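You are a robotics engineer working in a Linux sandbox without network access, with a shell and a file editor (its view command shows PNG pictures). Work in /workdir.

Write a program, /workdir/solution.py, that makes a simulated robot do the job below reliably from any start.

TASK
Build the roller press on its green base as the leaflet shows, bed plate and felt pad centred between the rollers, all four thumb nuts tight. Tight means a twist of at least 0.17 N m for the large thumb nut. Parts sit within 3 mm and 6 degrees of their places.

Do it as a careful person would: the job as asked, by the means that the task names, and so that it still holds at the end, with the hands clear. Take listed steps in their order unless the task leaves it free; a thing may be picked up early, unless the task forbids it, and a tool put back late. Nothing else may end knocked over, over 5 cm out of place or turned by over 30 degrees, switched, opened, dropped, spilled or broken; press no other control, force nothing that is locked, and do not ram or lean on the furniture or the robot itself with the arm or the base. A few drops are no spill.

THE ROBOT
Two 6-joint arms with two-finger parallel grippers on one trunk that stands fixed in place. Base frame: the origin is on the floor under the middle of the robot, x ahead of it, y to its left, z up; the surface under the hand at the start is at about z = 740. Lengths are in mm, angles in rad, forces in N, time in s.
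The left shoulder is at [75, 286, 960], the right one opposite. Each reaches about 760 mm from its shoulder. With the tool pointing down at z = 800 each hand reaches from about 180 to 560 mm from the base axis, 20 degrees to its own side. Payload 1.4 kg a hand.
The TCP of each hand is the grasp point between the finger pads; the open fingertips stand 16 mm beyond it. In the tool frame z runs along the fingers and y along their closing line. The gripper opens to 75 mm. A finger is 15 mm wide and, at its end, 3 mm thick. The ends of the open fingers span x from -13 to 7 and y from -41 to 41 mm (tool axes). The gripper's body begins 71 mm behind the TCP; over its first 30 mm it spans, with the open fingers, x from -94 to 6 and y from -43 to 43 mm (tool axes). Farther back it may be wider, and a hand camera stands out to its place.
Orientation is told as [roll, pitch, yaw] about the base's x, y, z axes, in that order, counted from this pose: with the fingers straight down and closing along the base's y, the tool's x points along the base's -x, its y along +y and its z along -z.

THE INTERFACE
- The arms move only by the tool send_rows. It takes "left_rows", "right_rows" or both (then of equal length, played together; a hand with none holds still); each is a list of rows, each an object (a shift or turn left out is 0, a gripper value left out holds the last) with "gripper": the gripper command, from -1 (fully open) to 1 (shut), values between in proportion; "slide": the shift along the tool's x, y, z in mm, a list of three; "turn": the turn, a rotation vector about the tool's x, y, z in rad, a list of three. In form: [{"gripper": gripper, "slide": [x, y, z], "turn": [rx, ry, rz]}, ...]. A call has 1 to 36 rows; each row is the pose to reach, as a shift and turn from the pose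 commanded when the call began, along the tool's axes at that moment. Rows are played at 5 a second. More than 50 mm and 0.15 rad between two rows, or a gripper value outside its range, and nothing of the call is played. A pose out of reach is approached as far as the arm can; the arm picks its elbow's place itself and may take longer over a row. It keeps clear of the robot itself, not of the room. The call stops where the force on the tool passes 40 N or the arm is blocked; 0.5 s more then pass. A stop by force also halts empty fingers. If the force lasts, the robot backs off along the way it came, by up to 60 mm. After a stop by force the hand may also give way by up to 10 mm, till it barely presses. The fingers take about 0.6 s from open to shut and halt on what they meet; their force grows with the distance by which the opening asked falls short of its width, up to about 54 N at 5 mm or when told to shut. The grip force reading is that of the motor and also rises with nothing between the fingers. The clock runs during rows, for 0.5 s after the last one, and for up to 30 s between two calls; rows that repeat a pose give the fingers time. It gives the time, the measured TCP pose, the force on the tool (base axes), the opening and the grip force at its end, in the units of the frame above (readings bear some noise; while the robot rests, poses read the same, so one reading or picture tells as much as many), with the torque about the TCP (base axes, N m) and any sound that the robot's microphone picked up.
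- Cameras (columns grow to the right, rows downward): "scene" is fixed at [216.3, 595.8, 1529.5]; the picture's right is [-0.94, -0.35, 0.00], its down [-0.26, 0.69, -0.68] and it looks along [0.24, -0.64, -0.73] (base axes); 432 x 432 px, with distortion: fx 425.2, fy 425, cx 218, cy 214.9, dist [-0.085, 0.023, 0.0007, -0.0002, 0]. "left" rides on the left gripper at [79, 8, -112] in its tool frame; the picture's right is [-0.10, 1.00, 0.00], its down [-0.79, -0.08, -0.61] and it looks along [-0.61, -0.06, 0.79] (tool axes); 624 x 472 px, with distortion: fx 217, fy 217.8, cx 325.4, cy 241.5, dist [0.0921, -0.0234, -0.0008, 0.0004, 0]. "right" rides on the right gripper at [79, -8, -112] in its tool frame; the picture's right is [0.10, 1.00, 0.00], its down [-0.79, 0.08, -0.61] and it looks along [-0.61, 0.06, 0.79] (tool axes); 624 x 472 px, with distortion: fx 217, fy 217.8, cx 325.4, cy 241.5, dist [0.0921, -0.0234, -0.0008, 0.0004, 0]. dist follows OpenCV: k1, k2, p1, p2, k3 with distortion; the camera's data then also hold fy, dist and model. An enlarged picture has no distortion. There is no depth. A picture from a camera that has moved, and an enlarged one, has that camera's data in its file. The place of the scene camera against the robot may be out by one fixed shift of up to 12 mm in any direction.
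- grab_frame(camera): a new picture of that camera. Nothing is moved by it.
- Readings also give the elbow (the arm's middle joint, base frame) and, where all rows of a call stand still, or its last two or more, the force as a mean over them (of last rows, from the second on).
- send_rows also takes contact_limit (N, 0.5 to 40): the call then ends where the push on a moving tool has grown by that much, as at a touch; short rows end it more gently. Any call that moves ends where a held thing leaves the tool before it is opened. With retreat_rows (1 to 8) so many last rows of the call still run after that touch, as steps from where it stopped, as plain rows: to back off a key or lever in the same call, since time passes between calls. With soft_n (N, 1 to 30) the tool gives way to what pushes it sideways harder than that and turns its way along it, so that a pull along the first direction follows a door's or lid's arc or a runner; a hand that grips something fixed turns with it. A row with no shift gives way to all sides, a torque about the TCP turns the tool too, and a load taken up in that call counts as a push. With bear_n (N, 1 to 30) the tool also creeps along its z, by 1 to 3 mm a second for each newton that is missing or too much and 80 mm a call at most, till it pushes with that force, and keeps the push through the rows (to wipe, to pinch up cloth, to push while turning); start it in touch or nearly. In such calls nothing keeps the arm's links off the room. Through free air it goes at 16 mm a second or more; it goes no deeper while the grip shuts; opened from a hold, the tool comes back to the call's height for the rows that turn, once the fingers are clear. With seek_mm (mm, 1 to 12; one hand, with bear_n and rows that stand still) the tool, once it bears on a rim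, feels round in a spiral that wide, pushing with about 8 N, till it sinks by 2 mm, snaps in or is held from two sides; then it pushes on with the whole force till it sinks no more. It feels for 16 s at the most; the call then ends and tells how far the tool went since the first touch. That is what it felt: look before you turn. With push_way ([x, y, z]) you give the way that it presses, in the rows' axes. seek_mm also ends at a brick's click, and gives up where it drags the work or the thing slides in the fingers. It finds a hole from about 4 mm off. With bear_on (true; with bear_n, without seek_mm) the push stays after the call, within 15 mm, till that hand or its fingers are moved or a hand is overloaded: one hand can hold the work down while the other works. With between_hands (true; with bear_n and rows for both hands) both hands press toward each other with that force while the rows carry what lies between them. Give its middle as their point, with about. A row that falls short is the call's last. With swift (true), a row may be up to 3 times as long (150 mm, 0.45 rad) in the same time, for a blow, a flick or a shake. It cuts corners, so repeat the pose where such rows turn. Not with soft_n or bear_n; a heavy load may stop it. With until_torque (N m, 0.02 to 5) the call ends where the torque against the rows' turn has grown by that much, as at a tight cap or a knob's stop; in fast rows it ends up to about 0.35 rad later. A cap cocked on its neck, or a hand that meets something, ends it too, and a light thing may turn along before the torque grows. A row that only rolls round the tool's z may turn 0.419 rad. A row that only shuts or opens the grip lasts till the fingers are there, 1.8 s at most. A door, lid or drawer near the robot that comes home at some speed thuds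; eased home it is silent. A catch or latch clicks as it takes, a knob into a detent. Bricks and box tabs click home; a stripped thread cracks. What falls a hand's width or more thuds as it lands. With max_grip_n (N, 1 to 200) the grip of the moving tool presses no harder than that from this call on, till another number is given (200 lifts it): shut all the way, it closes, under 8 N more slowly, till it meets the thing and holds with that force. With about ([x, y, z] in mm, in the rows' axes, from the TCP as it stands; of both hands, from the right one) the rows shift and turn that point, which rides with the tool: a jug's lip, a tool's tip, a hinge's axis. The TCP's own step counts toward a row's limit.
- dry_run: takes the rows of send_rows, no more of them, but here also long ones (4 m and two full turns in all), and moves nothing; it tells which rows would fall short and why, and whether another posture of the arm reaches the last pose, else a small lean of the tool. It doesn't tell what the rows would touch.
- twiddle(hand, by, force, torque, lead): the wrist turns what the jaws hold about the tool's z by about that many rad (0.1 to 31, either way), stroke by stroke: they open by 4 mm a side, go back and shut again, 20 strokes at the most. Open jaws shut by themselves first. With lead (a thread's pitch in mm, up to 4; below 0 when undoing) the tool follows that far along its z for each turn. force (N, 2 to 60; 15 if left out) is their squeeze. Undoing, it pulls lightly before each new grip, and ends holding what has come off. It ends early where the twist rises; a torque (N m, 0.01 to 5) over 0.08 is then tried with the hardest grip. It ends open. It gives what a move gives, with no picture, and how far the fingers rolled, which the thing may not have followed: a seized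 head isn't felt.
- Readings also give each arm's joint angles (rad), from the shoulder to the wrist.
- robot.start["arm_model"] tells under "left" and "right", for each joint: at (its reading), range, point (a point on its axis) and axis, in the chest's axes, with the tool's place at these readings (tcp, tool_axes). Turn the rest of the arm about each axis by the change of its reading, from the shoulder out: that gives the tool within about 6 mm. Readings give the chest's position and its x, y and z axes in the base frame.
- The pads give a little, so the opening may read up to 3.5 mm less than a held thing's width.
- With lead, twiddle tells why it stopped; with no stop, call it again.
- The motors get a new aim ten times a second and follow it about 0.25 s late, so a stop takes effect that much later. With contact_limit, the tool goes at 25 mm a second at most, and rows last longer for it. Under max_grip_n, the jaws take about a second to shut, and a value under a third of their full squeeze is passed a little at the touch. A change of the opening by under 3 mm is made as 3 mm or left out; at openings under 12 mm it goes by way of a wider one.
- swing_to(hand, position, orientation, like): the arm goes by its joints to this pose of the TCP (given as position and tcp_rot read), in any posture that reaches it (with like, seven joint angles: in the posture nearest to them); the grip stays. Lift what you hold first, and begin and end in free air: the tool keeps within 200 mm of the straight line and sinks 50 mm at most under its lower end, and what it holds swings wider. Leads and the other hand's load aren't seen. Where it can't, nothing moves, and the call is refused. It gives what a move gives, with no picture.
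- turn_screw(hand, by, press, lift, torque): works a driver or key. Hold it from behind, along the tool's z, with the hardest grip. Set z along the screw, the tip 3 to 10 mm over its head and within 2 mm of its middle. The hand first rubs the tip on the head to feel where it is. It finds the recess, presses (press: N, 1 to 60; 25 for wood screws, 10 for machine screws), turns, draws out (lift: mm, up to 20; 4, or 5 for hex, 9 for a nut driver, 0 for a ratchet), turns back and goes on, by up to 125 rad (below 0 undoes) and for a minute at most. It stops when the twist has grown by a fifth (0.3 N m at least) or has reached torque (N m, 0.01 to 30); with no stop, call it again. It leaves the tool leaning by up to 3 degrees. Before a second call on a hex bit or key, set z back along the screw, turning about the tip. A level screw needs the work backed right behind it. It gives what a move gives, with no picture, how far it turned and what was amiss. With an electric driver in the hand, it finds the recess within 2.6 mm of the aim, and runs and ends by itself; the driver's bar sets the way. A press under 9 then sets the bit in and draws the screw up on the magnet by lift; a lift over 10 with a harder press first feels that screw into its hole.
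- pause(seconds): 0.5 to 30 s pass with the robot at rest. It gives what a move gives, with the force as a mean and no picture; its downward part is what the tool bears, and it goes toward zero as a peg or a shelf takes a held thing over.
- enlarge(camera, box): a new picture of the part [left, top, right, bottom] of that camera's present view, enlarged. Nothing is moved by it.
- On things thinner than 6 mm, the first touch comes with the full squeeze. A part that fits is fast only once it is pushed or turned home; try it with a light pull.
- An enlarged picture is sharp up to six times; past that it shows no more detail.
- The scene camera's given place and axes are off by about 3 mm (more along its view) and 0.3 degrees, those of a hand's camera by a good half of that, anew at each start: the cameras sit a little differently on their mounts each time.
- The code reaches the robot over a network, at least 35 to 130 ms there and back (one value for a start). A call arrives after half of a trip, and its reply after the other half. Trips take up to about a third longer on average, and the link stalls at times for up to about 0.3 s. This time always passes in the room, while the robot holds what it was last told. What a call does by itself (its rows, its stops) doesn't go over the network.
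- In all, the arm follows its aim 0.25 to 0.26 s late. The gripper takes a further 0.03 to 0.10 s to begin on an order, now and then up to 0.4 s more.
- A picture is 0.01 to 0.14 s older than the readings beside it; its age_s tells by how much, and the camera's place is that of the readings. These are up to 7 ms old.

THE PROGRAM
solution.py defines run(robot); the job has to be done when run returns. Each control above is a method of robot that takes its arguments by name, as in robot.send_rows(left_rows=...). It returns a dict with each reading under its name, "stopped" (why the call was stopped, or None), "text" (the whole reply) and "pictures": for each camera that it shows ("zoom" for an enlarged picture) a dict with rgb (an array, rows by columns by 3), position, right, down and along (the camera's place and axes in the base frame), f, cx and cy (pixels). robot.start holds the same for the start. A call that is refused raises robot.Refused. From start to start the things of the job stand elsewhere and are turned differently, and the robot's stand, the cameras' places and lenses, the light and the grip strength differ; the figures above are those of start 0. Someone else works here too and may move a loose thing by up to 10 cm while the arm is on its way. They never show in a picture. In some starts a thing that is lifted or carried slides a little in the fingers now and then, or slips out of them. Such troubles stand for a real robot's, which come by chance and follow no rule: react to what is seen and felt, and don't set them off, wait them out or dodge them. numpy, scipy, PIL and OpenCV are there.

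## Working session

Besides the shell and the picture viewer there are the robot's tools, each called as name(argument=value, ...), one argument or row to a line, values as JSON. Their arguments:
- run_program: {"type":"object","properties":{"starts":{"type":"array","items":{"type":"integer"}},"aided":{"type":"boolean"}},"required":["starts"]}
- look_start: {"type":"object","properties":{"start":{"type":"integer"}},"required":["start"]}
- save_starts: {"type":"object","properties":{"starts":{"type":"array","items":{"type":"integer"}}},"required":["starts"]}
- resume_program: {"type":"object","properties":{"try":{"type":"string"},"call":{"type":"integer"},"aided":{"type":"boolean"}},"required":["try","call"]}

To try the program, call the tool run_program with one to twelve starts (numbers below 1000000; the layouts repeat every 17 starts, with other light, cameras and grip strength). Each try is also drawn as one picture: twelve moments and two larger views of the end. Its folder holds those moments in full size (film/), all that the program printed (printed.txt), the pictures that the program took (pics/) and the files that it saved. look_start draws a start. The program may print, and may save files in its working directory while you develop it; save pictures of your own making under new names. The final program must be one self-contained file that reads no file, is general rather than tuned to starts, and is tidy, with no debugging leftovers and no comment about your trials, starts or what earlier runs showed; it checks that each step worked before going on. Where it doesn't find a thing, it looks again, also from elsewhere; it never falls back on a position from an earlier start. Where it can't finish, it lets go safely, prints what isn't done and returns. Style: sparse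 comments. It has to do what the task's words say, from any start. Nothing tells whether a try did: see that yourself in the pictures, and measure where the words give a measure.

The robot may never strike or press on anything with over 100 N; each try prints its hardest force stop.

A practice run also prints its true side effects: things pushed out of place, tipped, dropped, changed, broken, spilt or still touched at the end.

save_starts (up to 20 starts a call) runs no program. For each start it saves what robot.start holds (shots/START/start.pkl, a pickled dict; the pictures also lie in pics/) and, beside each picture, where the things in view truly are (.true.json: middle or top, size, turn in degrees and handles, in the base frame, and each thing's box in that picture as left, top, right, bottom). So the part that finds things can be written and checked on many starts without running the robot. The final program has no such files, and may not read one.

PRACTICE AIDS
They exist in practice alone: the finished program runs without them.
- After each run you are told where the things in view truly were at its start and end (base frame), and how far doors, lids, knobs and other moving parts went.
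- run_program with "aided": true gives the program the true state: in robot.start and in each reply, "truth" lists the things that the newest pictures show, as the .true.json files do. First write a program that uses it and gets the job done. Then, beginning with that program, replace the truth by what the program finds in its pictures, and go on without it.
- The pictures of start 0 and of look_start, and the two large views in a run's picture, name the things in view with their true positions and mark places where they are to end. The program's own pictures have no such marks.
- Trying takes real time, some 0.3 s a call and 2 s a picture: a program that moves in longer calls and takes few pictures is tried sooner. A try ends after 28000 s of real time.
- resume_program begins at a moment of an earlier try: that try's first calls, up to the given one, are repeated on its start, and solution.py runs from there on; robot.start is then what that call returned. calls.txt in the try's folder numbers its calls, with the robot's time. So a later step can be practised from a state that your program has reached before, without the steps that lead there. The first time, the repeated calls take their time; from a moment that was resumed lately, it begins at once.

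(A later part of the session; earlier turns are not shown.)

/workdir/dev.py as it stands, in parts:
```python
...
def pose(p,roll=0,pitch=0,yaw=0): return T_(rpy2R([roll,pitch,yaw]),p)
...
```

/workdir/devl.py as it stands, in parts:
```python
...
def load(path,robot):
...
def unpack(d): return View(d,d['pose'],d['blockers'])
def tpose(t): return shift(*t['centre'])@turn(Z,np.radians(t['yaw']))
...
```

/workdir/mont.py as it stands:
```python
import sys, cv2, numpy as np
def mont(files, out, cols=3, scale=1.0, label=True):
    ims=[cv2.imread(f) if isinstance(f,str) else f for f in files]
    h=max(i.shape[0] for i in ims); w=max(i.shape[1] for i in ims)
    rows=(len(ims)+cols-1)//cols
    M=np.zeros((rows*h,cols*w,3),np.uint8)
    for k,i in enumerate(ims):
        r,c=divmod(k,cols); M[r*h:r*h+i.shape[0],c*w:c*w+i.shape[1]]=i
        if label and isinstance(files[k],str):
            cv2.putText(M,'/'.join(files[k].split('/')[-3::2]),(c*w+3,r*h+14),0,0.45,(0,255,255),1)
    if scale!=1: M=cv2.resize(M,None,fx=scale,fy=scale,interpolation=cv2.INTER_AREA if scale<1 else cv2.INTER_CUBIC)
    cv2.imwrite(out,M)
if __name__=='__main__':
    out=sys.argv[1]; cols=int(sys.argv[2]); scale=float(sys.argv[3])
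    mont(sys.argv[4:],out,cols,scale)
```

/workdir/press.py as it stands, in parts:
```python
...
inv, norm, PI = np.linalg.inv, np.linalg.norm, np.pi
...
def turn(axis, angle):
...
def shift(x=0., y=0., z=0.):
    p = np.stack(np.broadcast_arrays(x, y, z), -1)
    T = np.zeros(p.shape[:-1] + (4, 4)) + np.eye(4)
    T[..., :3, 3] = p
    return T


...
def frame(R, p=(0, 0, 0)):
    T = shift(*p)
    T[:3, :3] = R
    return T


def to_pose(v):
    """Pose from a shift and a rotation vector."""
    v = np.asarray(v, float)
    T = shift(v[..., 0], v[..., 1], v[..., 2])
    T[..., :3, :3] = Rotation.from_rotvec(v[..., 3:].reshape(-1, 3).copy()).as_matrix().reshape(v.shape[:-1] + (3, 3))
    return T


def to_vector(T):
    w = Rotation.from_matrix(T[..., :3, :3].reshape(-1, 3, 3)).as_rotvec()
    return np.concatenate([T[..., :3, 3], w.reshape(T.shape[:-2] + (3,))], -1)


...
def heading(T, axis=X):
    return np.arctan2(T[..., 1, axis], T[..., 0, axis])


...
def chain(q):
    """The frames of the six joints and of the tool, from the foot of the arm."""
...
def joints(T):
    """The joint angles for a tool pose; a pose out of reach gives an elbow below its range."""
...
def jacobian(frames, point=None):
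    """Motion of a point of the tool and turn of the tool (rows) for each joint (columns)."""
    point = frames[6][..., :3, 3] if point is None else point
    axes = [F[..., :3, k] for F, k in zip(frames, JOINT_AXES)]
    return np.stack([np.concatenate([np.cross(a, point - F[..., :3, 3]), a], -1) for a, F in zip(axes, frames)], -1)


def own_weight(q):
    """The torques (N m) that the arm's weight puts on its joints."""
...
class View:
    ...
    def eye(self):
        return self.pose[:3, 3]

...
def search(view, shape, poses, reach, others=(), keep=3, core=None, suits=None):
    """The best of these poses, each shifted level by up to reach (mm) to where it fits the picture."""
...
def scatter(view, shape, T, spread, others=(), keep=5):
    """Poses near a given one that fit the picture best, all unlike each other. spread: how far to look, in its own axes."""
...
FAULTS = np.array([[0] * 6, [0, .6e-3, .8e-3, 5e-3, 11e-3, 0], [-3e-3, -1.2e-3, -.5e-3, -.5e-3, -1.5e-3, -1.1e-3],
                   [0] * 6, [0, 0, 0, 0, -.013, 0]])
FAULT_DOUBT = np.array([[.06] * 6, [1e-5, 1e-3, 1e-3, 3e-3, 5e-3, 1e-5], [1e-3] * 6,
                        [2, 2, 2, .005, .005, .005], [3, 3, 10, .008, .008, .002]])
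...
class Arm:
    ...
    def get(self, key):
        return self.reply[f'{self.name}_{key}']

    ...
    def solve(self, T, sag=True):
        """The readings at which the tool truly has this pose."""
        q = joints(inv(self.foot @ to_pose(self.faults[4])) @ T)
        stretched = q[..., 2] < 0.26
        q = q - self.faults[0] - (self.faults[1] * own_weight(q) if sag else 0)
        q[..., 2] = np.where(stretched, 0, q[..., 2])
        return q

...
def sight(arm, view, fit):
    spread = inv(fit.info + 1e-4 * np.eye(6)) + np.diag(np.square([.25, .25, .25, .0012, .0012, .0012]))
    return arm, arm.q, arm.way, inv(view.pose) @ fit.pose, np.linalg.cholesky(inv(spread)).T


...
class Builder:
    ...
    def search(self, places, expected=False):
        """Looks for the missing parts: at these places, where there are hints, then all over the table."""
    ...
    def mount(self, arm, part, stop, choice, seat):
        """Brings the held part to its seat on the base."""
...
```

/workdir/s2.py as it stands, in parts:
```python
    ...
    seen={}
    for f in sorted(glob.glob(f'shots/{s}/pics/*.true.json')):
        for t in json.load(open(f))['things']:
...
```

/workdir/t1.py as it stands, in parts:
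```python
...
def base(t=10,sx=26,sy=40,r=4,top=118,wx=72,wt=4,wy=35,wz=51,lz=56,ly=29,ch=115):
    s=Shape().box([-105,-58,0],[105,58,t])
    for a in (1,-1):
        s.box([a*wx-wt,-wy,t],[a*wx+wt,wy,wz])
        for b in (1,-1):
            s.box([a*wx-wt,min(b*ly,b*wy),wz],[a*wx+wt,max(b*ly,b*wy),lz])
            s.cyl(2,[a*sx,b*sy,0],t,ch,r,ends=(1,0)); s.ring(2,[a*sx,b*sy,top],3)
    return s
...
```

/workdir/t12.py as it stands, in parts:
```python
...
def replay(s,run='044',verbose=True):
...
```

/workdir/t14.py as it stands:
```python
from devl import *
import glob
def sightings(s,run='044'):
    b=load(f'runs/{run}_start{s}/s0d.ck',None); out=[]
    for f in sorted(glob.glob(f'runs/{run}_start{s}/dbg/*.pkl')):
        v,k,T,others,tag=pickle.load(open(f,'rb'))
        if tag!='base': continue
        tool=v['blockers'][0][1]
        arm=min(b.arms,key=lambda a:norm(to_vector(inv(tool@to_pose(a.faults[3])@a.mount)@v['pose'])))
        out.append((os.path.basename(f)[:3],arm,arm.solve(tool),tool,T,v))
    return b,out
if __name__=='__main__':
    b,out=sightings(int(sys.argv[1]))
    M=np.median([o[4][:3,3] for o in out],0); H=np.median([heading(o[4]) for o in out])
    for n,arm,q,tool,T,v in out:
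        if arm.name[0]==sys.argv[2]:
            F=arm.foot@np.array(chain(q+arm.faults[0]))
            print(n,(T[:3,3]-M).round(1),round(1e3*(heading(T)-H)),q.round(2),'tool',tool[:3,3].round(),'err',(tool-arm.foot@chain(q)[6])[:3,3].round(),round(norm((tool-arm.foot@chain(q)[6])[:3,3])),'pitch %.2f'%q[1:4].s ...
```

View /workdir/tmp/m.jpg

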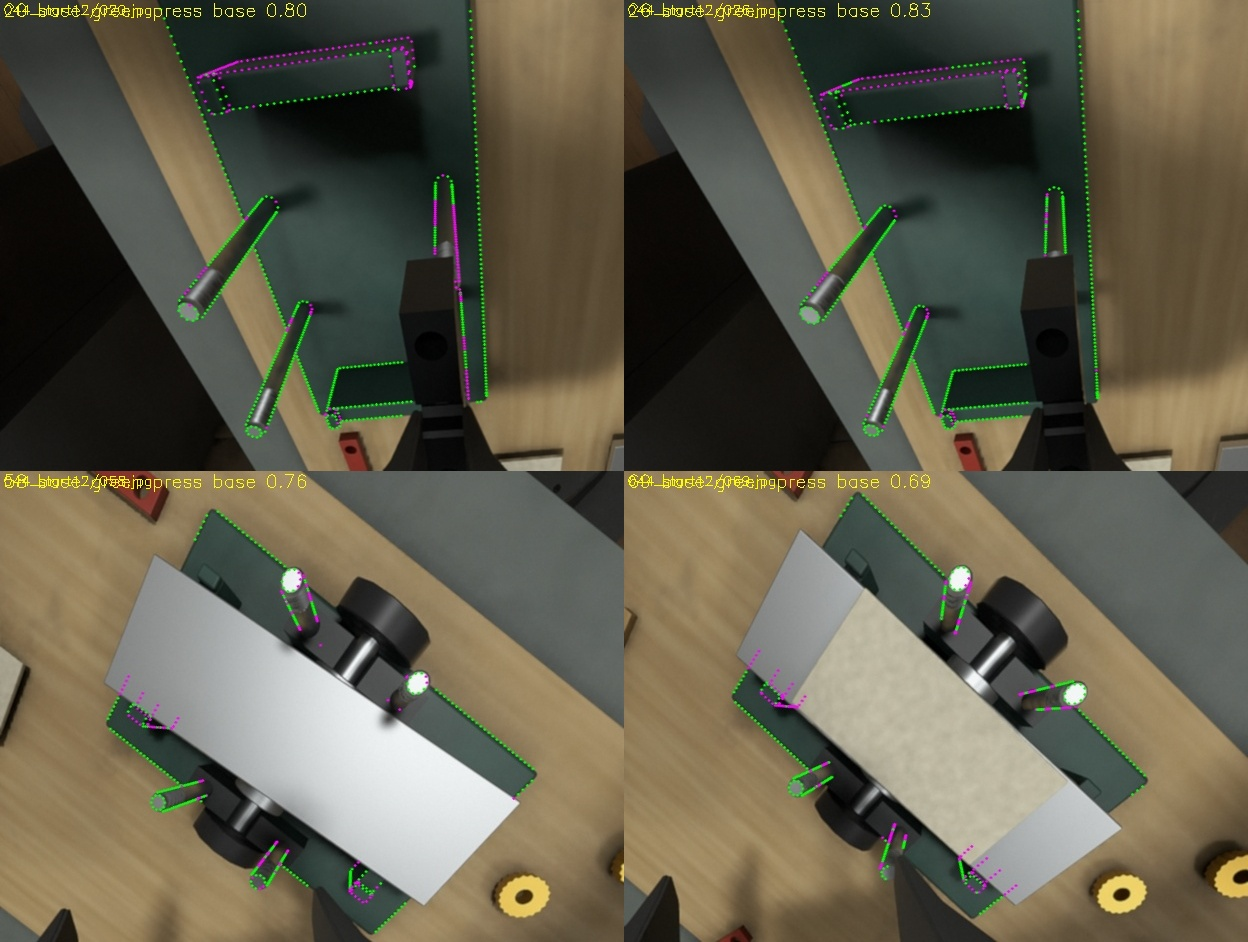

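```bash
cd /workdir; cat > t15.py <<'EOF'
from devl import *
from t12 import replay
D={}
for s in (0,2,12,14,16,15,4,7,8,9,11):
    b,sights=replay(s,verbose=False)
    import json,glob
    t=[t for f in glob.glob(f'shots/{s}/pics/*.true.json') for t in (lambda j:j if isinstance(j,list) else j.get('things',j))(json.load(open(f))) if 'base' in t['name']][0]
    D[s]=dict(truth=t,base=b.base.pose,arms=[(a.name,a.foot,a.mount,a.faults) for a in b.arms],sights=[(x[0].name,)+x[1:] for x in sights])
    print(s,t['centre'],t['yaw'],(b.base.pose[:2,3]-t['centre'][:2]).round(1),round((np.degrees(heading(b.base.pose))-t['yaw']+90)%180-90,1),*[(a.faults[0]*1e3).round().astype(int) for a in b.arms],*[a.faults[4,:3].round(1) for a in b.arms])
pickle.dump(D,open('tmp/calib044.pkl','wb'))
EOF
timeout 570 python t15.py
```

```text
0 [555.0, -10.0, 808.0] -90.0 [-0.6  6.6] 0.7 [14  4 -3 20  0 20] [ 23  15  -3 -13  31  17] [ 0.2 -0.5 -0.8] [-0.2  0.5  0.6]
2 [555.0, 40.0, 808.0] -90.0 [ 1.2 13.3] 1.3 [23 15 -1 20 -1 37] [ 21  20  -4 -36 -11   7] [ 0.2  0.5 -2.5] [-0.2 -0.5  2.6]
12 [555.0, 90.0, 808.0] -90.0 [-15.   17.8] 2.1 [ 37  -8 -12 104   9 -20] [ 31  13   0   0 -24  41] [ 0.3  4.1 -6.3] [-0.3 -4.1  2.8]
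14 [555.0, 140.0, 808.0] -90.0 [-0.9  6.5] 0.8 [ 12   4 -14  20  -6 -18] [ 14  -2   5 -32 -13 -59] [ 0.1  0.2 -2.1] [-0.1 -0.2  3.3]
16 [555.0, 40.0, 808.0] -90.0 [-4.  13.2] 1.3 [20  0  0 37  0 15] [ 12  11   2 -18 -28  72] [ 0.2  2.8 -0.6] [-0.2 -2.8  2.4]
15 [508.0, 107.0, 808.0] 99.0 [-5.6  7.7] 0.4 [ 11   0   3  29  -5 -10] [15 11 -1 -3 -7 39] [ 0.1  1.6 -3.3] [-0.1 -1.6  1.2]
4 [466.0, 87.0, 808.0] -74.0 [-1.2 -4.1] -0.7 [-17  -4   0  -5 -14 -35] [-18   9 -14  36 -26  -5] [-0.2  1.5 -3.6] [ 0.2 -1.5 -3.7]
7 [505.0, 190.0, 808.0] -90.0 [5.5 6.3] 0.8 [ 14  -8   1 -21   9  -9] [ -1  -4  -7 -40 -33   3] [-0.   1.9 -0.2] [ 0.1 -1.8  3.8]
8 [455.0, 40.0, 808.0] -90.0 [  9.1 -16.7] -2.0 [-22 -10 -16 -62  53 -20] [-17   7  -1  10  40 -35] [-0.1  1.3 -2.8] [ 0.1 -1.3 -2.4]
9 [455.0, 140.0, 808.0] -90.0 [-11.4  -1.7] -0.0 [ 7  4  5 43 46 83] [  0  -3  -1  43  -2 -12] [ 0.   0.9 -3. ] [-0.  -0.9 -3. ]
11 [455.0, 90.0, 808.0] -90.0 [ 9.3 11.6] 2.3 [  47    2    0   -6   39 -108] [  39    0   -4 -106   -9  -51] [0.4 3.7 0.8] [-0.4 -3.7  0.7]
```

```bash
cd /workdir; cat > t16.py <<'EOF'
from devl import *
from scipy.optimize import least_squares
D=pickle.load(open('tmp/calib044.pkl','rb'))
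def motor(q,t,cap,p=2):
    T=chain(q)[6]; f=np.ones(len(q))
    for _ in range(5):
        d=joints(shift(*(f[:,None]*t).T)@T)-q
        f=np.minimum(1,f*cap/np.maximum(norm(d,p,axis=1),1e-9))
    return joints(shift(*(f[:,None]*t).T)@T),f
F0=np.vstack([FAULTS,np.zeros(6)]); SD=np.vstack([FAULT_DOUBT,[30,30,30,1,1,1]])
def tool(foot,f,q,way,mode,cap,p):
    if mode: q,fr=motor(q,f[5,:3],cap,p); pre=np.eye(4)
    else: pre=shift(*f[5,:3])
    return foot@pre@to_pose(f[4])@chain(q+f[0]+f[1]*own_weight(q)+f[2]*way)[6]
def fit(s,k,mode,cap=9,p=2,extra=()):
    d=D[s]; name,foot,mount,_=d['arms'][k]; t=d['truth']; B=tpose(t)@shift(0,0,-59)
    if B[:2,0]@d['base'][:2,0]<0: B=B@turn(Z,PI)
    q,way,seen,W=(np.array(c) for c in zip(*[x[1:] for x in d['sights'] if x[0]==name]))
    sd=SD.copy(); sd[4,:3]=[.5,.5,.5]
    def r(z):
        f=F0+sd*z[1:].reshape(6,6)
        e=to_vector(inv(tool(foot,f,q,way,mode,cap,p)@to_pose(f[3])@mount@seen)@B@turn(Z,z[0]*.004))
        return np.r_[z,(W@e[...,None]).ravel()]
    o=least_squares(r,np.zeros(37),method='lm',max_nfev=400)
    return F0+sd*o.x[1:].reshape(6,6),2*o.cost,norm(o.fun[37:].reshape(-1,6),axis=1),q
if __name__=='__main__':
  for s in D:
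    for k in (0,1):
        f0,c0,m0,q=fit(s,k,0); f,c,m,q=fit(s,k,1)
        print(s,k,round(c0),round(c),(f[0]*1e3).round(),f[5,:3].round(1),(f[4,3:]*1e3).round(),m.max().round(1),norm(motor(q,f[5,:3],9)[0]-q,axis=1)[m.argmax()].round(2),norm(motor(q,f[5,:3],9)[0]-q,axis=1).max().round(2))
EOF
timeout 570 python t16.py
```

```text
0 0 34 34 [ 2.  4.  0. 20.  0. 20.] [ 5.1 -1.3 -1.5] [  3. -14.   0.] 2.8 0.04 0.04
0 1 18 17 [ 10.  10.  -1. -13.  31.  17.] [-3.1  1.   0.2] [  2. -16.   0.] 1.9 0.02 0.03
2 0 28 28 [ 1. 16. -1. 20. -1. 37.] [ 4.6 -2.  -2.5] [  3. -27.   0.] 2.1 0.03 0.03
2 1 15 16 [ -1.  20.  -4. -36. -11.   8.] [-8.8 -3.1  2.7] [ -2. -21.  -0.] 1.4 0.05 0.07
12 0 141 146 [  3.  -5. -14. 109.   7. -19.] [21.8  2.6 -7.3] [ -2. -19.   0.] 7.5 0.2 0.2
12 1 20 20 [ -5.  12.   1.   1. -24.  42.] [ 0.3 -4.4  2.6] [ -4. -12.  -0.] 1.9 0.03 0.03
14 0 29 28 [ -2.   4. -14.  20.  -6. -17.] [ 3.3  0.7 -2.2] [  4. -12.  -0.] 2.2 0.02 0.02
14 1 19 19 [ -2.  -6.   5. -29. -13. -63.] [-5.4  2.   1.4] [ -6. -11.  -0.] 1.6 0.03 0.03
16 0 26 25 [-2.  2. -1. 37. -0. 16.] [ 9.6  0.1 -0.8] [ 7. -8.  0.] 2.1 0.06 0.09
16 1 18 18 [-10.  10.   4. -19. -28.  73.] [-3.5 -5.3  2.7] [ -3. -17.  -0.] 1.1 0.04 0.05
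15 0 43 42 [  3.   4.  -1.  28.  -5. -11.] [ 6.6 -2.6 -2.6] [ -1. -17.   0.] 2.6 0.04 0.05
15 1 14 14 [ 7.  7.  2. -3. -7. 39.] [ 2.4 -5.6  1. ] [ -5. -16.   0.] 1.6 0.03 0.05
4 0 40 40 [ -6.  -5.   1.  -4. -14. -34.] [-1.4  0.8 -3.7] [  2. -13.  -0.] 2.5 0.02 0.03
4 1 46 42 [ -4.  10. -13.  36. -25.  -5.] [ 6.7 -3.  -3.6] [ -4. -16.  -0.] 2.5 0.04 0.06
7 0 29 29 [  0.  -7.   3. -21.   8.  -8.] [-4.   1.5 -0.3] [ 0. -6.  0.] 2.4 0.03 0.03
7 1 41 42 [-11.  -7.  -7. -35. -32.   5.] [-10.6  -2.8   2.5] [ -5. -13.  -0.] 2.9 0.09 0.09
8 0 56 34 [ 10.  -5. -12. -66.  50. -19.] [-18.1   5.2  -1. ] [  7. -10.   0.] 2.4 0.11 0.17
8 1 34 34 [ 18.  11.  -2.   8.  40. -35.] [ 2.3  1.7 -1.7] [ -1. -21.   0.] 2.5 0.01 0.02
9 0 30 34 [ 7.  7.  6. 43. 45. 83.] [11.4  2.9 -2.8] [  1. -25.   0.] 2.5 0.06 0.11
9 1 56 53 [ -1.   0.   6.  42.  -4. -13.] [12.   1.  -3.3] [ -4. -17.  -0.] 3.6 0.05 0.12
11 0 120 117 [   6.   -5.    2.   -4.   38. -108.] [-0.4  8.1  0.7] [ 4. -4.  0.] 7.7 0.03 0.06
11 1 403 342 [  -7.    6.    7. -106.   -2.  -54.] [-25.9   5.   -0.2] [  7. -20.  -0.] 9.2 0.24 0.24
```

```bash
cd /workdir; cat > t17.py <<'EOF'
from t16 import *
for s,k in ((12,0),(11,1),(8,0),(9,0),(9,1)):
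  for p in (2,np.inf):
    o=[]
    for cap in (.06,.08,.1,.12,.14,.15,.16,.18,.2):
        f,c,m,q=fit(s,k,1,cap,p); o.append(round(c))
    print(s,k,p,o)
EOF
timeout 570 python t17.py
```

```text
12 0 2 [254, 181, 129, 92, 66, 57, 51, 54, 56]
12 0 inf [185, 124, 82, 57, 55, 54, 146, 146, 146]
11 1 2 [261, 188, 142, 101, 74, 64, 58, 54, 56]
11 1 inf [183, 121, 83, 65, 64, 69, 77, 342, 342]
8 0 2 [233, 167, 181, 76, 50, 42, 37, 34, 34]
8 0 inf [173, 112, 68, 42, 34, 34, 34, 34, 34]
9 0 2 [51, 39, 35, 34, 34, 34, 34, 34, 34]
9 0 inf [40, 35, 34, 34, 34, 34, 34, 34, 34]
9 1 2 [64, 56, 52, 53, 53, 53, 53, 53, 53]
9 1 inf [56, 52, 53, 53, 53, 53, 53, 53, 53]
```

```bash
cd /workdir; cat > t18.py <<'EOF'
from t14 import *
E={}
for s in (12,11,8,9,7):
    b,out=sightings(s); L=[]
    for n,arm,q,tool,T,v in out:
        _,k,T,others,tag=pickle.load(open(f'runs/044_start{s}/dbg/{n}.pkl','rb'))
        if (s,arm.name) not in ((12,'left'),(11,'right'),(8,'left'),(9,'left'),(9,'right'),(7,'right')): continue
        if L and L[-1][1]==arm.name and np.abs(L[-1][2]-q).max()<.005: continue
        view=unpack(v); fit=Fit([view],BASE.shape,T,None,others,(3,2,1.5,1.2))
        if fit.score<.6:
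            fit=max([Fit([view],BASE.shape,U,[30,30,5,.01,.01,.02],others) for U in search(view,BASE.shape,[T],25,others,1)+scatter(view,BASE.shape,T,np.array([20,20,4,.005,.005,.02]),others)]+[fit],key=lambda f:f.score)
        L.append((n,arm.name,q,inv(view.pose)@fit.pose,sight(arm,view,fit)[4],fit.score,fit.count,fit.pose))
    E[s]=L; print(s,len(L),[(x[0],round(x[5],2)) for x in L if x[5]<.6])
pickle.dump(E,open('tmp/later044.pkl','wb'))
EOF
timeout 570 python t18.py
```

```text
12 56 [('189', np.float64(0.58)), ('191', np.float64(0.55)), ('194', np.float64(0.52)), ('209', np.float64(0.55))]
11 10 []
8 36 []
9 56 []
7 5 []
```

```bash
cd /workdir; cat > t19.py <<'EOF'
import t16
from t16 import *
E=pickle.load(open('tmp/later044.pkl','rb'))
def m_joint(q,t,cap,p):
    d=joints(shift(*t)@chain(q)[6])-q; f=np.minimum(1,cap/norm(d,p,axis=1)); return q+f[:,None]*d,f
def dls(n,lam,cap):
    # reading = n damped, clipped steps from the motor's angles toward the shifted pose
    def fwd(qm,t,c):
        G=shift(*-t)@chain(qm)[6]; q=qm.copy()
        for _ in range(n):
            F=chain(q); J=jacobian(F)*np.array([1e-3]*3+[1]*3)[:,None]
            e=np.c_[(G-F[6])[:,:3,3]/1e3,to_vector(G@inv(F[6]))[:,3:]]
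            d=(np.swapaxes(J,1,2)@np.linalg.solve(J@np.swapaxes(J,1,2)+lam*np.eye(6),e[...,None]))[...,0]
            q=q+d
        d=q-qm
        return qm+d*np.minimum(1,c/norm(d,cap,axis=1))[:,None]
    def m(q,t,c,p):
        qm=m_joint(q,t,.15,2)[0]
        for _ in range(4): qm=qm+q-fwd(qm,t,c)
        return qm,0
    return m
def fit2(s,k,cap,p,first):
    d=D[s]; name,foot,mount,_=d['arms'][k]; B=tpose(d['truth'])@shift(0,0,-59)
    if B[:2,0]@d['base'][:2,0]<0: B=B@turn(Z,PI)
    S=[x[1:]+(0,'c') for x in d['sights'] if x[0]==name]; L=[x for x in E[s] if x[1]==name and x[5]>.5]
    S+=[(x[2],np.zeros(6),x[3],x[4]*.6,int(x[0])>first,x[0]) for x in L]
    q,way,seen,W,late,ids=(np.array(c) for c in zip(*S))
    sd=SD.copy(); sd[4,:3]=[.5,.5,.5]; f0=t16.fit(s,k,1,.17,2)[0]
    B2=(tool(foot,f0,q,way,1,.17,2)@to_pose(f0[3])@mount@seen)[late>0]; B2=shift(*np.median(B2[:,:2,3],0),BOARD)@turn(Z,np.median(heading(B2))) if len(B2) else B
    def err(z):
        f=F0+sd*z[5:].reshape(6,6)
        P=np.where(late[:,None,None],B2@shift(*10*z[1:3])@turn(Z,.05*z[3]),B@turn(Z,z[0]*.004))
        return to_vector(inv(tool(foot,f,q,way,1,cap+.1*z[4],p)@to_pose(f[3])@mount@seen)@P)
    def r(z): return np.r_[z,(W@err(z)[...,None]).ravel()]
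    o=least_squares(r,np.r_[np.zeros(5),((f0-F0)/sd).ravel()],loss='soft_l1',f_scale=3,max_nfev=15)
    m=norm(o.fun[41:].reshape(-1,6),axis=1); e=err(o.x)
    print(s,k,p,'cost',round(2*o.cost),len(m),'cap %.3f'%(cap+.1*o.x[4]),(F0+sd*o.x[5:].reshape(6,6))[5,:3].round(1),[(str(ids[i]),round(float(m[i]),1),e[i,:3].round(1).tolist()) for i in np.argsort(-m)[:4]])
if __name__=='__main__':
  for nm,mo in (('line',motor),('joint',m_joint)):
    t16.motor=mo; print(nm)
    for p,c in ((2,.17),(np.inf,.13)):
        fit2(12,0,c,p,14); fit2(11,1,c,p,0)
EOF
timeout 570 python t19.py; ./lq 044_start11 1 | head -20
```

```text
line
12 0 2 cost 493 65 cap 0.224 [26.   6.1 -2.5] [('071', 6.5, [1.2, -2.6, -0.3]), ('209', 5.5, [0.2, 1.2, -2.1]), ('155', 5.5, [-1.6, -1.7, 0.7]), ('129', 5.3, [0.5, -1.9, 0.8])]
11 1 2 cost 1659 19 cap 0.182 [-26.5   2.8   5.9] [('007', 120.7, [1.7, 53.6, 0.4]), ('003', 117.8, [0.1, 50.6, -1.8]), ('066', 5.0, [-0.9, -1.6, 0.1]), ('067', 4.4, [-1.1, -0.9, -0.5])]
12 0 inf cost 487 65 cap 0.173 [25.6  6.2 -2.5] [('071', 6.5, [1.2, -2.5, -0.3]), ('209', 5.5, [0.2, 1.2, -2.1]), ('155', 5.5, [-1.5, -1.7, 0.7]), ('129', 5.3, [0.5, -1.9, 0.8])]
11 1 inf cost 1671 19 cap 0.128 [-24.8   1.1   5.8] [('003', 120.5, [-0.5, 51.8, -1.5]), ('007', 119.9, [1.8, 53.2, 0.3]), ('066', 5.4, [-1.2, -1.6, 0.2]), ('067', 4.8, [-1.3, -1.0, -0.4])]
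joint
12 0 2 cost 535 65 cap 0.207 [23.5  4.4 -1.4] [('071', 6.6, [1.2, -2.6, -0.4]), ('209', 6.4, [1.2, 0.5, -2.7]), ('c', 5.8, [0.0, -1.3, 0.5]), ('155', 5.7, [-1.7, -1.8, 0.8])]
11 1 2 cost 1657 19 cap 0.191 [-27.8   4.3   6.1] [('007', 120.6, [1.9, 53.5, 0.4]), ('003', 114.5, [-0.3, 49.2, -2.4]), ('066', 5.4, [-0.9, -1.7, -0.1]), ('067', 4.7, [-1.0, -1.1, -0.7])]
12 0 inf cost 532 65 cap 0.162 [23.1  4.4 -1.3] [('071', 6.7, [1.2, -2.6, -0.3]), ('209', 6.4, [1.2, 0.4, -2.7]), ('c', 5.8, [0.0, -1.3, 0.5]), ('155', 5.7, [-1.7, -1.8, 0.8])]
11 1 inf cost 1674 19 cap 0.129 [-25.4   1.9   6.2] [('007', 119.9, [2.0, 53.2, 0.3]), ('003', 118.3, [-0.8, 50.9, -2.0]), ('066', 5.7, [-1.2, -1.7, 0.0]), ('067', 5.0, [-1.4, -1.1, -0.5])]
== /workdir/runs/044_start11
STEP find_base 3.1
 misses 20.51 [464.3 101.6 749] 1.61
STEP survey 92.5
STEP draw_near 262.6
 site [-60 0]
 TROUBLE the base is not where it was
STEP draw_near 280.1
 site [-60 0]
 slid [-58.3 1.1]
STEP deliver black saddle 338.1
 plan 3.45 [239 245.4 762.5] l w14/38 9°/2.32>20°/1.78 d3
STEP deliver black saddle 412.9
 plan 22.54 [226 138.4 748.1] r w72/75 10°/1.23>10°/1.96 @[355 -195 756]; r w72/75 50°/2.25>40°/1.97 @[325 -60 765]; l w
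STEP deliver drive roller 543.3
 plan 5.08 [472.4 288.1 771.3] l w30/54 11°/1.68>22°/1.94 d6
STEP deliver press bed plate 588.2
 plan 7.6 [533.8 -157.4 762.1] r w56/75 42°/1.19>40°/1.59 d0
STEP centre 690.7
 adjust 2.91 l w56/75 0°/1.29>0°/1.29 @[407 99 808]/workdir/t19.py:5: RuntimeWarning: divide by zero encountered in divide
  d=joints(shift(*t)@chain(q)[6])-q; f=np.minimum(1,cap/norm(d,p,axis=1)); return q+f[:,None]*d,f
```

```bash
cd /workdir; cat > t20.py <<'EOF'
from t16 import *
R=[]
for s in D:
    st=pickle.load(open(f'shots/{s}/start.pkl','rb'))
    for k in (0,1):
        f,c,m,q=fit(s,k,1,.15,np.inf); name,foot=D[s]['arms'][k][:2]
        T=frame(Rotation.from_euler('xyz',st[name+'_tcp_rot']).as_matrix(),st[name+'_position'])@DOWN
        q0=joints(inv(foot)@T); R.append((k,f,q0))
        print(s,k,round(c),f[5,:3].round(1),(f[5,:3]+(chain(q0+f[0])[6]-chain(q0)[6])[:3,3]).round(1),(T-foot)[:3,3].round())
F=np.array([r[1] for r in R]); print((F.mean(0)*1e3).round(1)); print((F.std(0)*1e3).round(1))
for x in (150,200,250,300,350,400):
  for z in (-160,-50,60):
    o=[]
    for y in (-200,-100,0):
        e=[]
        for k,f,_ in R:
            q0=joints(shift(x,y*(1-2*k),z)@DOWN); e.append(f[5,:3]+(chain(q0+f[0])[6]-chain(q0)[6])[:3,3])
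        o.append(np.std(e,0).round(1))
    print(x,z,*o,np.mean(e,0).round(1))
EOF
timeout 570 python t20.py
```

```text
0 0 34 [ 5.1 -1.3 -1.5] [ 2.  3. -2.] [ 204. -229.   62.]
0 1 17 [-3.1  1.   0.2] [ 1.2  0.1 -2.9] [260.  70.  60.]
2 0 28 [ 4.6 -2.  -2.5] [ 1.2 -1.7 -5.2] [214. 149.  57.]
2 1 16 [-8.8 -3.1  2.7] [ 0.7 -7.9 -3. ] [ 193. -178.   58.]
12 0 54 [22.5  2.4 -3.9] [ 5.  15.4  2.2] [ 189. -185.   63.]
12 1 20 [ 0.3 -4.4  2.6] [ 2.  -0.3 -0.9] [ 213. -148.   58.]
14 0 28 [ 3.3  0.7 -2.2] [1.7 0.8 0.6] [260. -68.  61.]
14 1 19 [-5.4  2.   1.4] [0.7 0.7 1.1] [337.   0. -78.]
16 0 25 [ 9.6  0.1 -0.8] [3.  6.3 0.3] [ 201. -228.   63.]
16 1 18 [-3.5 -5.3  2.7] [ 1.1 -3.2 -2. ] [ 183. -187.   59.]
15 0 42 [ 6.6 -2.6 -2.6] [ 3.   2.  -2.5] [ 195. -199.   63.]
15 1 14 [ 2.4 -5.6  1. ] [ 0.8 -1.2 -1.1] [197. 211.  62.]
4 0 40 [-1.4  0.8 -3.7] [-0.6 -0.1 -3.2] [ 225. -128.   62.]
4 1 42 [ 6.7 -3.  -3.6] [ 0.9 -4.4 -1.3] [198. 214.  62.]
7 0 29 [-4.   1.5 -0.3] [-0.1 -1.  -0.1] [255. -65.  61.]
7 1 42 [-10.6  -2.8   2.5] [ 0.7 -1.3  5.1] [336.   0. -77.]
8 0 34 [-18.1   5.2  -1. ] [-4.4 -8.8  2.2] [ 232. -145.   61.]
8 1 34 [ 2.3  1.7 -1.7] [ 2.3 -2.1 -4.7] [196. 205.  61.]
9 0 34 [11.4  2.9 -2.8] [-0.6  5.2 -2.7] [ 212. -108.   61.]
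9 1 53 [12.   1.  -3.3] [-0.   0.8 -2.5] [337.  -0. -78.]
11 0 117 [-0.4  8.1  0.7] [-1.8 -1.1  2.7] [ 236. -148.   62.]
11 1 69 [-28.    0.4   5.2] [-6.5 15.1 -2.9] [186. 191.  62.]
[[   0.9    4.3   -1.3    0.3    2.1   -2. ]
 [  -0.     0.8    0.5    5.1   12.8    0. ]
 [  -2.9   -1.1   -0.5   -0.6   -1.    -0.9]
 [ 372.4 -457.4 -745.3    0.5   -0.2    0.1]
 [   9.5   13.4   -6.3   -0.   -14.8    0. ]
 [ 160.3  -97.7 -507.5    0.     0.     0. ]]
[[    6.6     7.8     6.     42.8    23.5    42.5]
 [    0.      0.4     0.5     2.      2.8     0. ]
 [    0.5     0.5     0.6     0.5     0.4     0.4]
 [ 1584.9  1550.2  1660.3     2.1     1.5     0.5]
 [   83.8    63.3    87.4     3.8     5.5     0. ]
 [10448.9  3282.1  2503.8     0.      0.      0. ]]
150 -160 [4.1 7.1 2.5] [2.5 4.8 2. ] [2.1 1.4 1.7] [ 0.1 -0.4 -0.6]
150 -50 [3.9 6.9 2.6] [2.1 4.6 2.1] [1.2 1.4 1.8] [ 0.4 -0.4 -0.5]
150 60 [3.9 6.8 2.7] [2.1 4.6 2.2] [0.9 1.4 1.8] [ 0.7 -0.4 -0.5]
200 -160 [3.3 6.3 2.6] [2.3 3.9 2.2] [2.1 1.2 1.9] [ 0.  -0.4 -0.8]
200 -50 [3.1 6.1 2.7] [1.7 3.8 2.3] [1.2 1.2 2. ] [ 0.4 -0.4 -0.7]
200 60 [3.  6.  2.7] [1.6 3.8 2.3] [0.9 1.2 2. ] [ 0.7 -0.4 -0.7]
250 -160 [2.8 5.5 2.8] [2.1 3.3 2.4] [2.1 1.  2.1] [ 0.  -0.3 -1. ]
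250 -50 [2.5 5.4 2.9] [1.4 3.2 2.5] [1.2 1.  2.2] [ 0.4 -0.3 -1. ]
250 60 [2.4 5.3 2.9] [1.3 3.2 2.5] [0.9 1.  2.3] [ 0.7 -0.3 -1. ]
300 -160 [2.4 4.9 3.1] [2.  2.8 2.7] [2.  0.9 2.4] [ 0.  -0.3 -1.2]
300 -50 [2.  4.8 3.1] [1.3 2.8 2.7] [1.1 0.9 2.5] [ 0.4 -0.3 -1.2]
300 60 [2.  4.7 3.1] [1.2 2.7 2.7] [0.9 0.9 2.5] [ 0.7 -0.3 -1.2]
350 -160 [2.2 4.4 3.3] [1.9 2.5 3. ] [1.9 0.9 2.8] [-0.  -0.2 -1.4]
350 -50 [1.7 4.3 3.4] [1.1 2.4 3. ] [1.1 0.9 2.8] [ 0.3 -0.2 -1.4]
350 60 [1.7 4.2 3.3] [1.  2.4 3. ] [0.9 0.9 2.8] [ 0.7 -0.2 -1.4]
400 -160 [1.9 4.  3.6] [1.7 2.3 3.3] [1.8 1.1 3.1] [-0.1 -0.2 -1.6]
400 -50 [1.4 3.9 3.6] [1.  2.2 3.3] [1.  1.1 3.2] [ 0.3 -0.2 -1.6]
400 60 [1.5 3.9 3.3] [1.1 2.2 3.2] [1.  1.1 3.1] [ 0.5 -0.2 -1.6]
```

```bash
cd /workdir; cat > t21.py <<'EOF'
from t19 import *
import warnings; warnings.simplefilter('ignore')
for n,lam in ((1,1e-6),(1,1e-4),(1,1e-3),(2,1e-4),(2,1e-3)):
  for p,c in ((np.inf,.15),):
    t16.motor=dls(n,lam,p); print(n,lam)
    fit2(12,0,c,p,14); fit2(11,1,c,p,7)
EOF
timeout 570 python t21.py | cut -c1-170
```

```text
1 1e-06
12 0 inf cost 552 65 cap 0.159 [22.7  5.6 -2.9] [('071', 6.9, [1.1, -2.7, -0.6]), ('c', 5.9, [-1.0, -0.3, -0.3]), ('209', 5.9, [0.0, 1.4, -2.2]), ('155', 5.8, [-1.7, -1.8
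11 1 inf cost 247 19 cap 0.127 [-26.4  -0.2   6.3] [('003', 8.7, [-2.4, -1.4, -0.9]), ('c', 6.0, [-0.4, 1.4, 0.7]), ('c', 4.9, [-1.3, 0.0, -0.1]), ('c', 4.4, [-0.2, -0.8,
1 0.0001
12 0 inf cost 543 65 cap 0.163 [23.5  5.9 -3. ] [('071', 6.7, [1.1, -2.7, -0.6]), ('c', 6.0, [-1.1, -0.3, -0.2]), ('209', 6.0, [-0.2, 1.6, -2.1]), ('155', 5.7, [-1.7, -1.
11 1 inf cost 255 19 cap 0.126 [-26.4  -0.4   6.4] [('003', 9.3, [-2.6, -1.6, -0.9]), ('c', 5.8, [-0.5, 1.3, 0.7]), ('c', 5.1, [-1.4, -0.0, -0.1]), ('c', 4.3, [-0.2, -0.8
1 0.001
12 0 inf cost 617 65 cap 0.169 [27.5  5.5 -4.2] [('209', 12.6, [-2.8, 4.7, -0.6]), ('c', 6.7, [-1.4, -0.4, 0.4]), ('129', 6.3, [0.7, -2.2, 1.1]), ('026', 5.6, [-0.8, 2.2,
11 1 inf cost 334 19 cap 0.123 [-27.3  -1.4   7.5] [('003', 14.2, [-4.3, -3.2, -1.5]), ('c', 5.9, [-1.6, -0.1, -0.2]), ('c', 5.8, [-0.4, 1.3, 0.7]), ('066', 4.5, [-1.4, -
2 0.0001
12 0 inf cost 475 65 cap 0.182 [27.4  7.1 -3.2] [('071', 6.3, [1.1, -2.5, -0.3]), ('209', 5.6, [-0.3, 1.5, -1.9]), ('c', 5.5, [-1.1, -0.1, 0.1]), ('129', 5.5, [0.5, -2.0,
11 1 inf cost 144 19 cap 0.150 [-28.6   1.3   5.8] [('003', 5.2, [-0.5, 0.1, -0.4]), ('c', 3.8, [-0.7, -0.2, -0.1]), ('c', 3.7, [-0.3, 0.8, 0.5]), ('c', 2.9, [-0.2, -0.4,
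2 0.001
12 0 inf cost 482 65 cap 0.186 [28.2  7.4 -3.5] [('209', 6.6, [-0.9, 2.1, -1.5]), ('071', 6.0, [1.1, -2.3, -0.2]), ('c', 5.8, [-1.2, -0.1, 0.2]), ('129', 5.7, [0.5, -2.1,
11 1 inf cost 177 19 cap 0.153 [-29.8   0.9   6.7] [('003', 6.9, [-1.6, -0.8, -0.9]), ('c', 4.5, [-0.3, 1.0, 0.5]), ('c', 3.8, [-0.8, -0.1, -0.1]), ('007', 3.4, [1.2, -0.
```

```bash
cd /workdir; cat > t22.py <<'EOF'
import t19
from t19 import *
import warnings; warnings.simplefilter('ignore')
def mk(g):
    def tool(foot,f,q,way,mode,cap,p):
        if p==2: cap=C0
        T=chain(q)[6]; t=f[5,:3]; lo,hi=np.zeros(len(q)),np.ones(len(q))
        G=lambda x:g(joints(shift(*(x[:,None]*t).T)@T)-q,f[0])-cap
        x=hi*.6
        for _ in range(6):
            a=G(x); x=np.clip(x-a/np.maximum((G(x+1e-4)-a)/1e-4,1e-3),0,1)
        q=joints(shift(*(x[:,None]*t).T)@T)
        return foot@to_pose(f[4])@chain(q+f[0]+f[1]*own_weight(q)+f[2]*way)[6]
    return tool
def clipped(n,p):
    def fwd(qm,t,c):
        G=shift(*-t)@chain(qm)[6]; q=qm.copy()
        for _ in range(n):
            F=chain(q); J=jacobian(F)*np.array([1e-3]*3+[1]*3)[:,None]
            e=np.c_[(G-F[6])[:,:3,3]/1e3,to_vector(G@inv(F[6]))[:,3:]]
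            d=(np.swapaxes(J,1,2)@np.linalg.solve(J@np.swapaxes(J,1,2)+1e-5*np.eye(6),e[...,None]))[...,0]
            q=q+d*np.minimum(1,c/n/(1e-9+norm(d,p,axis=1)))[:,None]
        return q
    def tool(foot,f,q,way,mode,cap,pp):
        q=fwd(q,-f[5,:3],C0 if pp==2 else cap)
        return foot@to_pose(f[4])@chain(q+f[0]+f[1]*own_weight(q)+f[2]*way)[6]
    return tool
for nm,tl,C0 in (('elbow',mk(lambda d,o:abs(d[:,2])),.15),('2tot',mk(lambda d,o:norm(d+o,axis=1)),.27),('2d',mk(lambda d,o:norm(d,axis=1)),.2),('clip3',clipped(3,np.inf),.15)):
    t16.tool=t19.tool=tl; print(nm)
    fit2(12,0,C0,0,14); fit2(11,1,C0,0,7); fit2(8,0,C0,0,0)
EOF
./lq 044_start8 1 | head -8; timeout 570 python t22.py | cut -c1-170
```

```text
== /workdir/runs/044_start8
STEP find_base 3.1
 misses 3.39 [464.1 23.3 749] 1.54
STEP survey 93.9
STEP draw_near 262.8
 site [-60 30]
 slid [-53.8 27.4]
STEP deliver black saddle 305.9
elbow
12 0 0 cost 487 65 cap 0.173 [25.6  6.2 -2.5] [('071', 6.5, [1.2, -2.5, -0.3]), ('209', 5.5, [0.2, 1.2, -2.1]), ('155', 5.5, [-1.5, -1.7, 0.7]), ('129', 5.3, [0.5, -1.9, 
11 1 0 cost 179 19 cap 0.151 [-29.7   1.6   7. ] [('003', 6.4, [-1.4, -0.7, -0.8]), ('c', 4.9, [-0.2, 1.2, 0.5]), ('c', 3.9, [-0.8, -0.1, -0.2]), ('007', 3.4, [1.2, -0.3,
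8 0 0 cost 1252 45 cap 0.142 [-16.8   6.7  -1.2] [('002', 136.4, [26.1, 53.4, 0.2]), ('020', 3.7, [1.2, -0.5, -0.8]), ('141', 3.5, [0.3, -1.2, 0.2]), ('138', 3.4, [1.2, -
2tot
12 0 0 cost 485 65 cap 0.256 [25.8  6.  -2.7] [('071', 5.9, [1.1, -2.3, -0.3]), ('209', 5.6, [0.1, 1.2, -2.2]), ('155', 5.5, [-1.5, -1.8, 0.7]), ('129', 5.4, [0.5, -1.9, 
11 1 0 cost 174 19 cap 0.258 [-30.    1.2   7.1] [('003', 7.9, [-1.5, -1.7, -0.9]), ('c', 4.1, [1.1, 0.1, -0.1]), ('007', 3.5, [1.3, 0.0, 0.0]), ('c', 3.4, [-0.8, 0.3, 0.
8 0 0 cost 1324 45 cap 0.270 [-17.4   5.1   0.6] [('002', 137.1, [26.2, 53.7, 0.1]), ('093', 6.7, [-0.7, -2.7, -0.7]), ('140', 5.1, [-1.4, -1.7, 0.1]), ('020', 3.8, [1.3,
2d
12 0 0 cost 493 65 cap 0.224 [26.1  6.1 -2.5] [('071', 6.5, [1.2, -2.6, -0.3]), ('209', 5.5, [0.2, 1.2, -2.1]), ('155', 5.5, [-1.6, -1.7, 0.7]), ('129', 5.3, [0.5, -1.9, 
11 1 0 cost 177 19 cap 0.206 [-30.6   1.5   7.2] [('003', 7.6, [-1.4, -1.6, -0.9]), ('c', 3.7, [1.0, 0.1, -0.1]), ('c', 3.6, [-0.9, 0.2, -0.0]), ('007', 3.5, [1.3, -0.1, 
8 0 0 cost 1251 45 cap 0.175 [-16.8   6.6  -1.2] [('002', 136.4, [26.2, 53.4, 0.2]), ('020', 3.7, [1.2, -0.5, -0.8]), ('141', 3.4, [0.3, -1.1, 0.2]), ('138', 3.4, [1.2, -
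clip3
12 0 0 cost 472 65 cap 0.178 [26.7  6.5 -2.7] [('071', 6.2, [1.1, -2.5, -0.2]), ('209', 5.5, [0.1, 1.2, -2.1]), ('129', 5.5, [0.5, -2.0, 0.9]), ('c', 5.3, [-1.0, -0.1, 0.
11 1 0 cost 166 19 cap 0.154 [-29.8   1.7   6.8] [('003', 5.9, [-1.0, -0.5, -0.7]), ('c', 4.4, [-0.2, 1.0, 0.5]), ('c', 3.8, [-0.7, -0.2, -0.1]), ('c', 3.3, [0.9, -0.0, -
8 0 0 cost 1250 45 cap 0.143 [-16.7   6.7  -1.3] [('002', 136.4, [26.2, 53.4, 0.1]), ('020', 3.8, [1.2, -0.5, -0.8]), ('138', 3.4, [1.2, -0.5, 0.5]), ('141', 3.4, [0.2, -
```

```bash
cd /workdir; for s in 0 2 4 7 8 9 11 12 14 15 16; do echo -n "$s: "; grep "^   base" runs/044_start$s/log.txt | awk '{print $2}' | sort -n | head -8 | tr '\n' ' '; echo; done; python mont.py tmp/m.jpg 2 1.0 runs/044_start12/dbg/{194,209}.jpg; ./lq 044_start7 1 | sed -n 1,200p | grep -B2 -A1 TROUBLE | cut -c1-100
```

```text
0: 0.65 0.69 0.7 0.71 0.71 0.72 0.74 0.75 
2: 0.67 0.68 0.7 0.71 0.71 0.71 0.72 0.73 
4: 0.67 0.72 0.72 0.73 0.74 0.74 0.74 0.74 
7: 0.58 0.6 0.69 0.7 0.71 0.71 0.72 0.73 
8: 0.66 0.67 0.69 0.69 0.7 0.7 0.7 0.7 
9: 0.74 0.75 0.77 0.77 0.78 0.79 0.8 0.8 
11: 0.25 0.31 0.32 0.49 0.72 0.73 0.73 0.74 
12: 0.2 0.2 0.26 0.5 0.52 0.55 0.57 0.57 
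14: 0.68 0.68 0.7 0.72 0.72 0.72 0.73 0.73 
15: 0.73 0.73 0.74 0.75 0.75 0.75 0.76 0.76 
16: 0.62 0.69 0.71 0.71 0.72 0.72 0.73 0.73 
 plan 10.69 [484.3 -47.1 757.6] r w54/75 50°/1.60>50°/1.18 d10
STEP centre 568.0
 TROUBLE the press bed plate is not to be made out
STEP centre 576.9
--
STEP deliver white spacer 679.5
 plan 6.88 [389 -163.3 761.1] l w15/39 30°/1.14>30°/1.87 d0
 TROUBLE the white spacer is not where it was
STEP deliver white spacer 714.6
--
STEP deliver brass saddle 979.0
 plan 1.44 [399.1 485 759.4] l w14/38 20°/1.39>20°/1.45 d0
 TROUBLE the brass saddle does not go to its seat
STEP deliver brass saddle 1145.2
--
STEP tighten 1428.2
 strokes left 3.53 8
 TROUBLE a nut does not get tight
STEP tighten 1867.6
--
STEP tighten 2617.6
 strokes left 3.53 8
 TROUBLE a nut does not get tight
STEP tighten 3079.7
```

View /workdir/tmp/m.jpg

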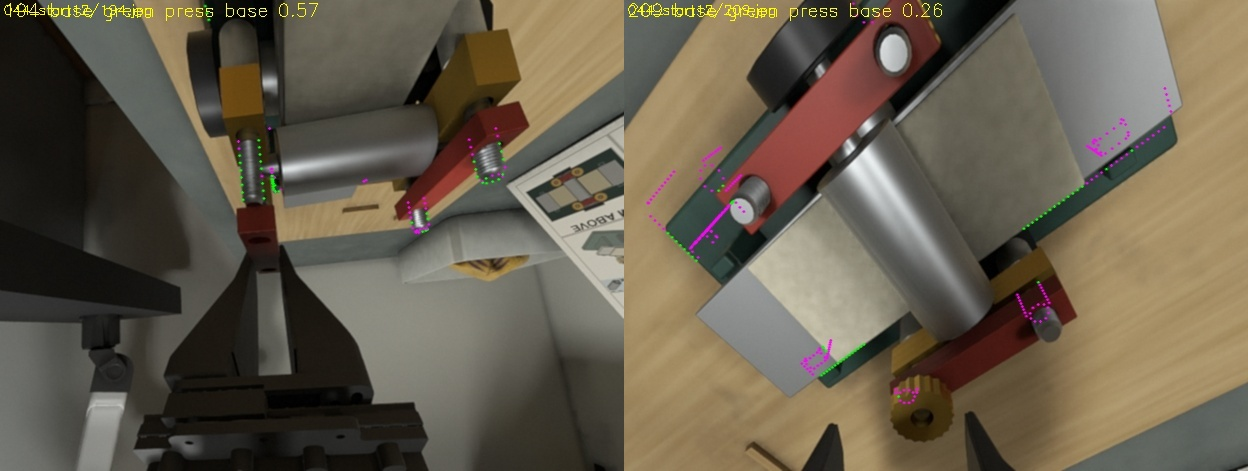

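```bash
cd /workdir; ./lg 044_start12 5 | sed -n '/deliver red bar/,/tighten/p' | grep -v "look\|blob" | cut -c1-130 | head -60
```

```text
STEP deliver red bar 1774.5
 plan 6.6 [385.7 -78 753] l w14/38 10°/1.04>10°/1.14 d10
   refit 0.98 0.94 [-0.2 -1.4 -1.8] [0.016 0.007 0.004]
   gripped 13.0 58.8 [0.4 1.5 -2.5] [-0.001 -0.002 -0.001]
   held 0.81 [-3 -0.3 -0.9] [-0.001 -0.015 0.003] 13.0
   held 0.8 [-0.023 0.023 0.059] [-0.001 0 -0.002] 13.0
   base 0.87 [1.1 -1.6 -1.1] [0.001 0.001 0]
     TRUTH aligned [-1.8 43 129] 0.0 2
   entered 1.99 -1.55 [-0.8 1.3]
   WIGGLED -2.74 [-2.3 4.9]
   held 0.82 [-0.084 0.016 -0.038] [-0 -0.005 -0.004] 13.0
   base 0.89 [0.5 -2.2 -0.5] [-0.002 0.002 0.002]
     TRUTH aligned [-1.8 43 129] 0.0 0
   entered 4.22 0.25 [-0.8 0.2]
   WIGGLED -1.17 [-3.4 3.3]
   held 0.83 [1.6 0.4 -2] [-0.001 0.026 0.003] 13.0
   base 0.89 [1.2 -2.4 -0.5] [-0.002 0.001 0.002]
     TRUTH aligned [-3.7 42.9 128] 0.0 1
   entered 1.88 0.2 [2.8 0.7]
   WIGGLED -1.09 [1.8 1.3]
   held 0.82 [0.019 0.02 -0.055] [-0.001 0.002 -0] 13.0
   base 0.9 [1 -2.1 -1.5] [-0.001 0.001 0.002]
     TRUTH aligned [-0.8 43 127] 0.0 2
   entered 2.08 -3.97 [-0.6 0.2]
   WIGGLED -7.03 [-1.6 -1.1]
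   seated -0.74 [-2.1 -1.9] [6 19 5 -3 7 15]
     TRUTH released [0.3 42 102] 0.0 8
   base 0.84 [0.8 -2.3 -0.9] [-0.001 0.001 -0.001]
   measure 0.83 0.6 101.86 [-2.7 0.4 -1.9] [-0.004 0.023 -0]
   base 0.68 [1 1.5 -0.9] [0.001 -0.001 0]
   measure 0.68 0.49 118.37 [0.3 1 -0.3] [-0.027 0.003 -0.003]
STEP deliver red bar 1920.9
 plan 14.29 [650.4 88.7 753] l w14/38 40°/0.62>40°/1.94 d3
   refit 0.54 0.38 [12.7 8.4 1.1] [-0.001 -0.003 -0.011]
 TROUBLE the red bar is not where it was
STEP deliver red bar 1930.8
  swing left False [0.1 17.6 -51.2 29.7 -2.1 -0.5]
 plan 14.99 [651.6 90.4 752.9] l w14/38 39°/0.71>40°/1.95 d6
   refit 0.6 0.48 [7.1 6.6 0.9] [-0.015 0.003 -0.008]
   gripped 13.0 59.2 [-4.7 -0.2 -1.4] [0.019 -0.018 -0.005]
   held 0.47 [-0.6 -0.1 -3.4] [0.001 0.053 0.001] 13.0
   held 0.59 [-0.2 -0.2 -0.8] [0.007 -0.023 0.008] 13.0
   base 0.59 [-0.4 0.1 -0.6] [-0.001 0.002 -0.001]
     TRUTH aligned [0.3 42 102] 0.0 8
     TRUTH aligned [7.7 -39.9 126] 181.0 2
   entered 1.67 2.35 [-0.022 0.162]
   WIGGLED 3.1 [-3.4 4.8]
   held 0.54 [-0.002 -0.013 -0.202] [0.005 0.008 0.001] 13.0
   base 0.63 [-0.4 -0.6 -0.1] [-0.001 0.001 0.001]
     TRUTH aligned [0.3 42 102] 0.0 8
     TRUTH aligned [11.7 -39.8 125] 182.0 2
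   entered 1.73 2.23 [-3.6 -0.1]
   WIGGLED 2.7 [-4 3.5]
   held 0.57 [0.011 0.014 -0.09] [0.004 0.005 -0] 13.0
   base 0.57 [0.1 -0.7 0.1] [-0.002 0.001 0.001]
     TRUTH aligned [0.3 42 102] 0.0 8
     TRUTH aligned [6.7 -39.9 128] 181.0 2
   entered 1.24 1.51 [0.4 -0.5]
   WIGGLED 1.84 [-0.7 3.4]
   held 0.6 [0 -0 -0.3] [0.003 0.013 0] 13.0
```

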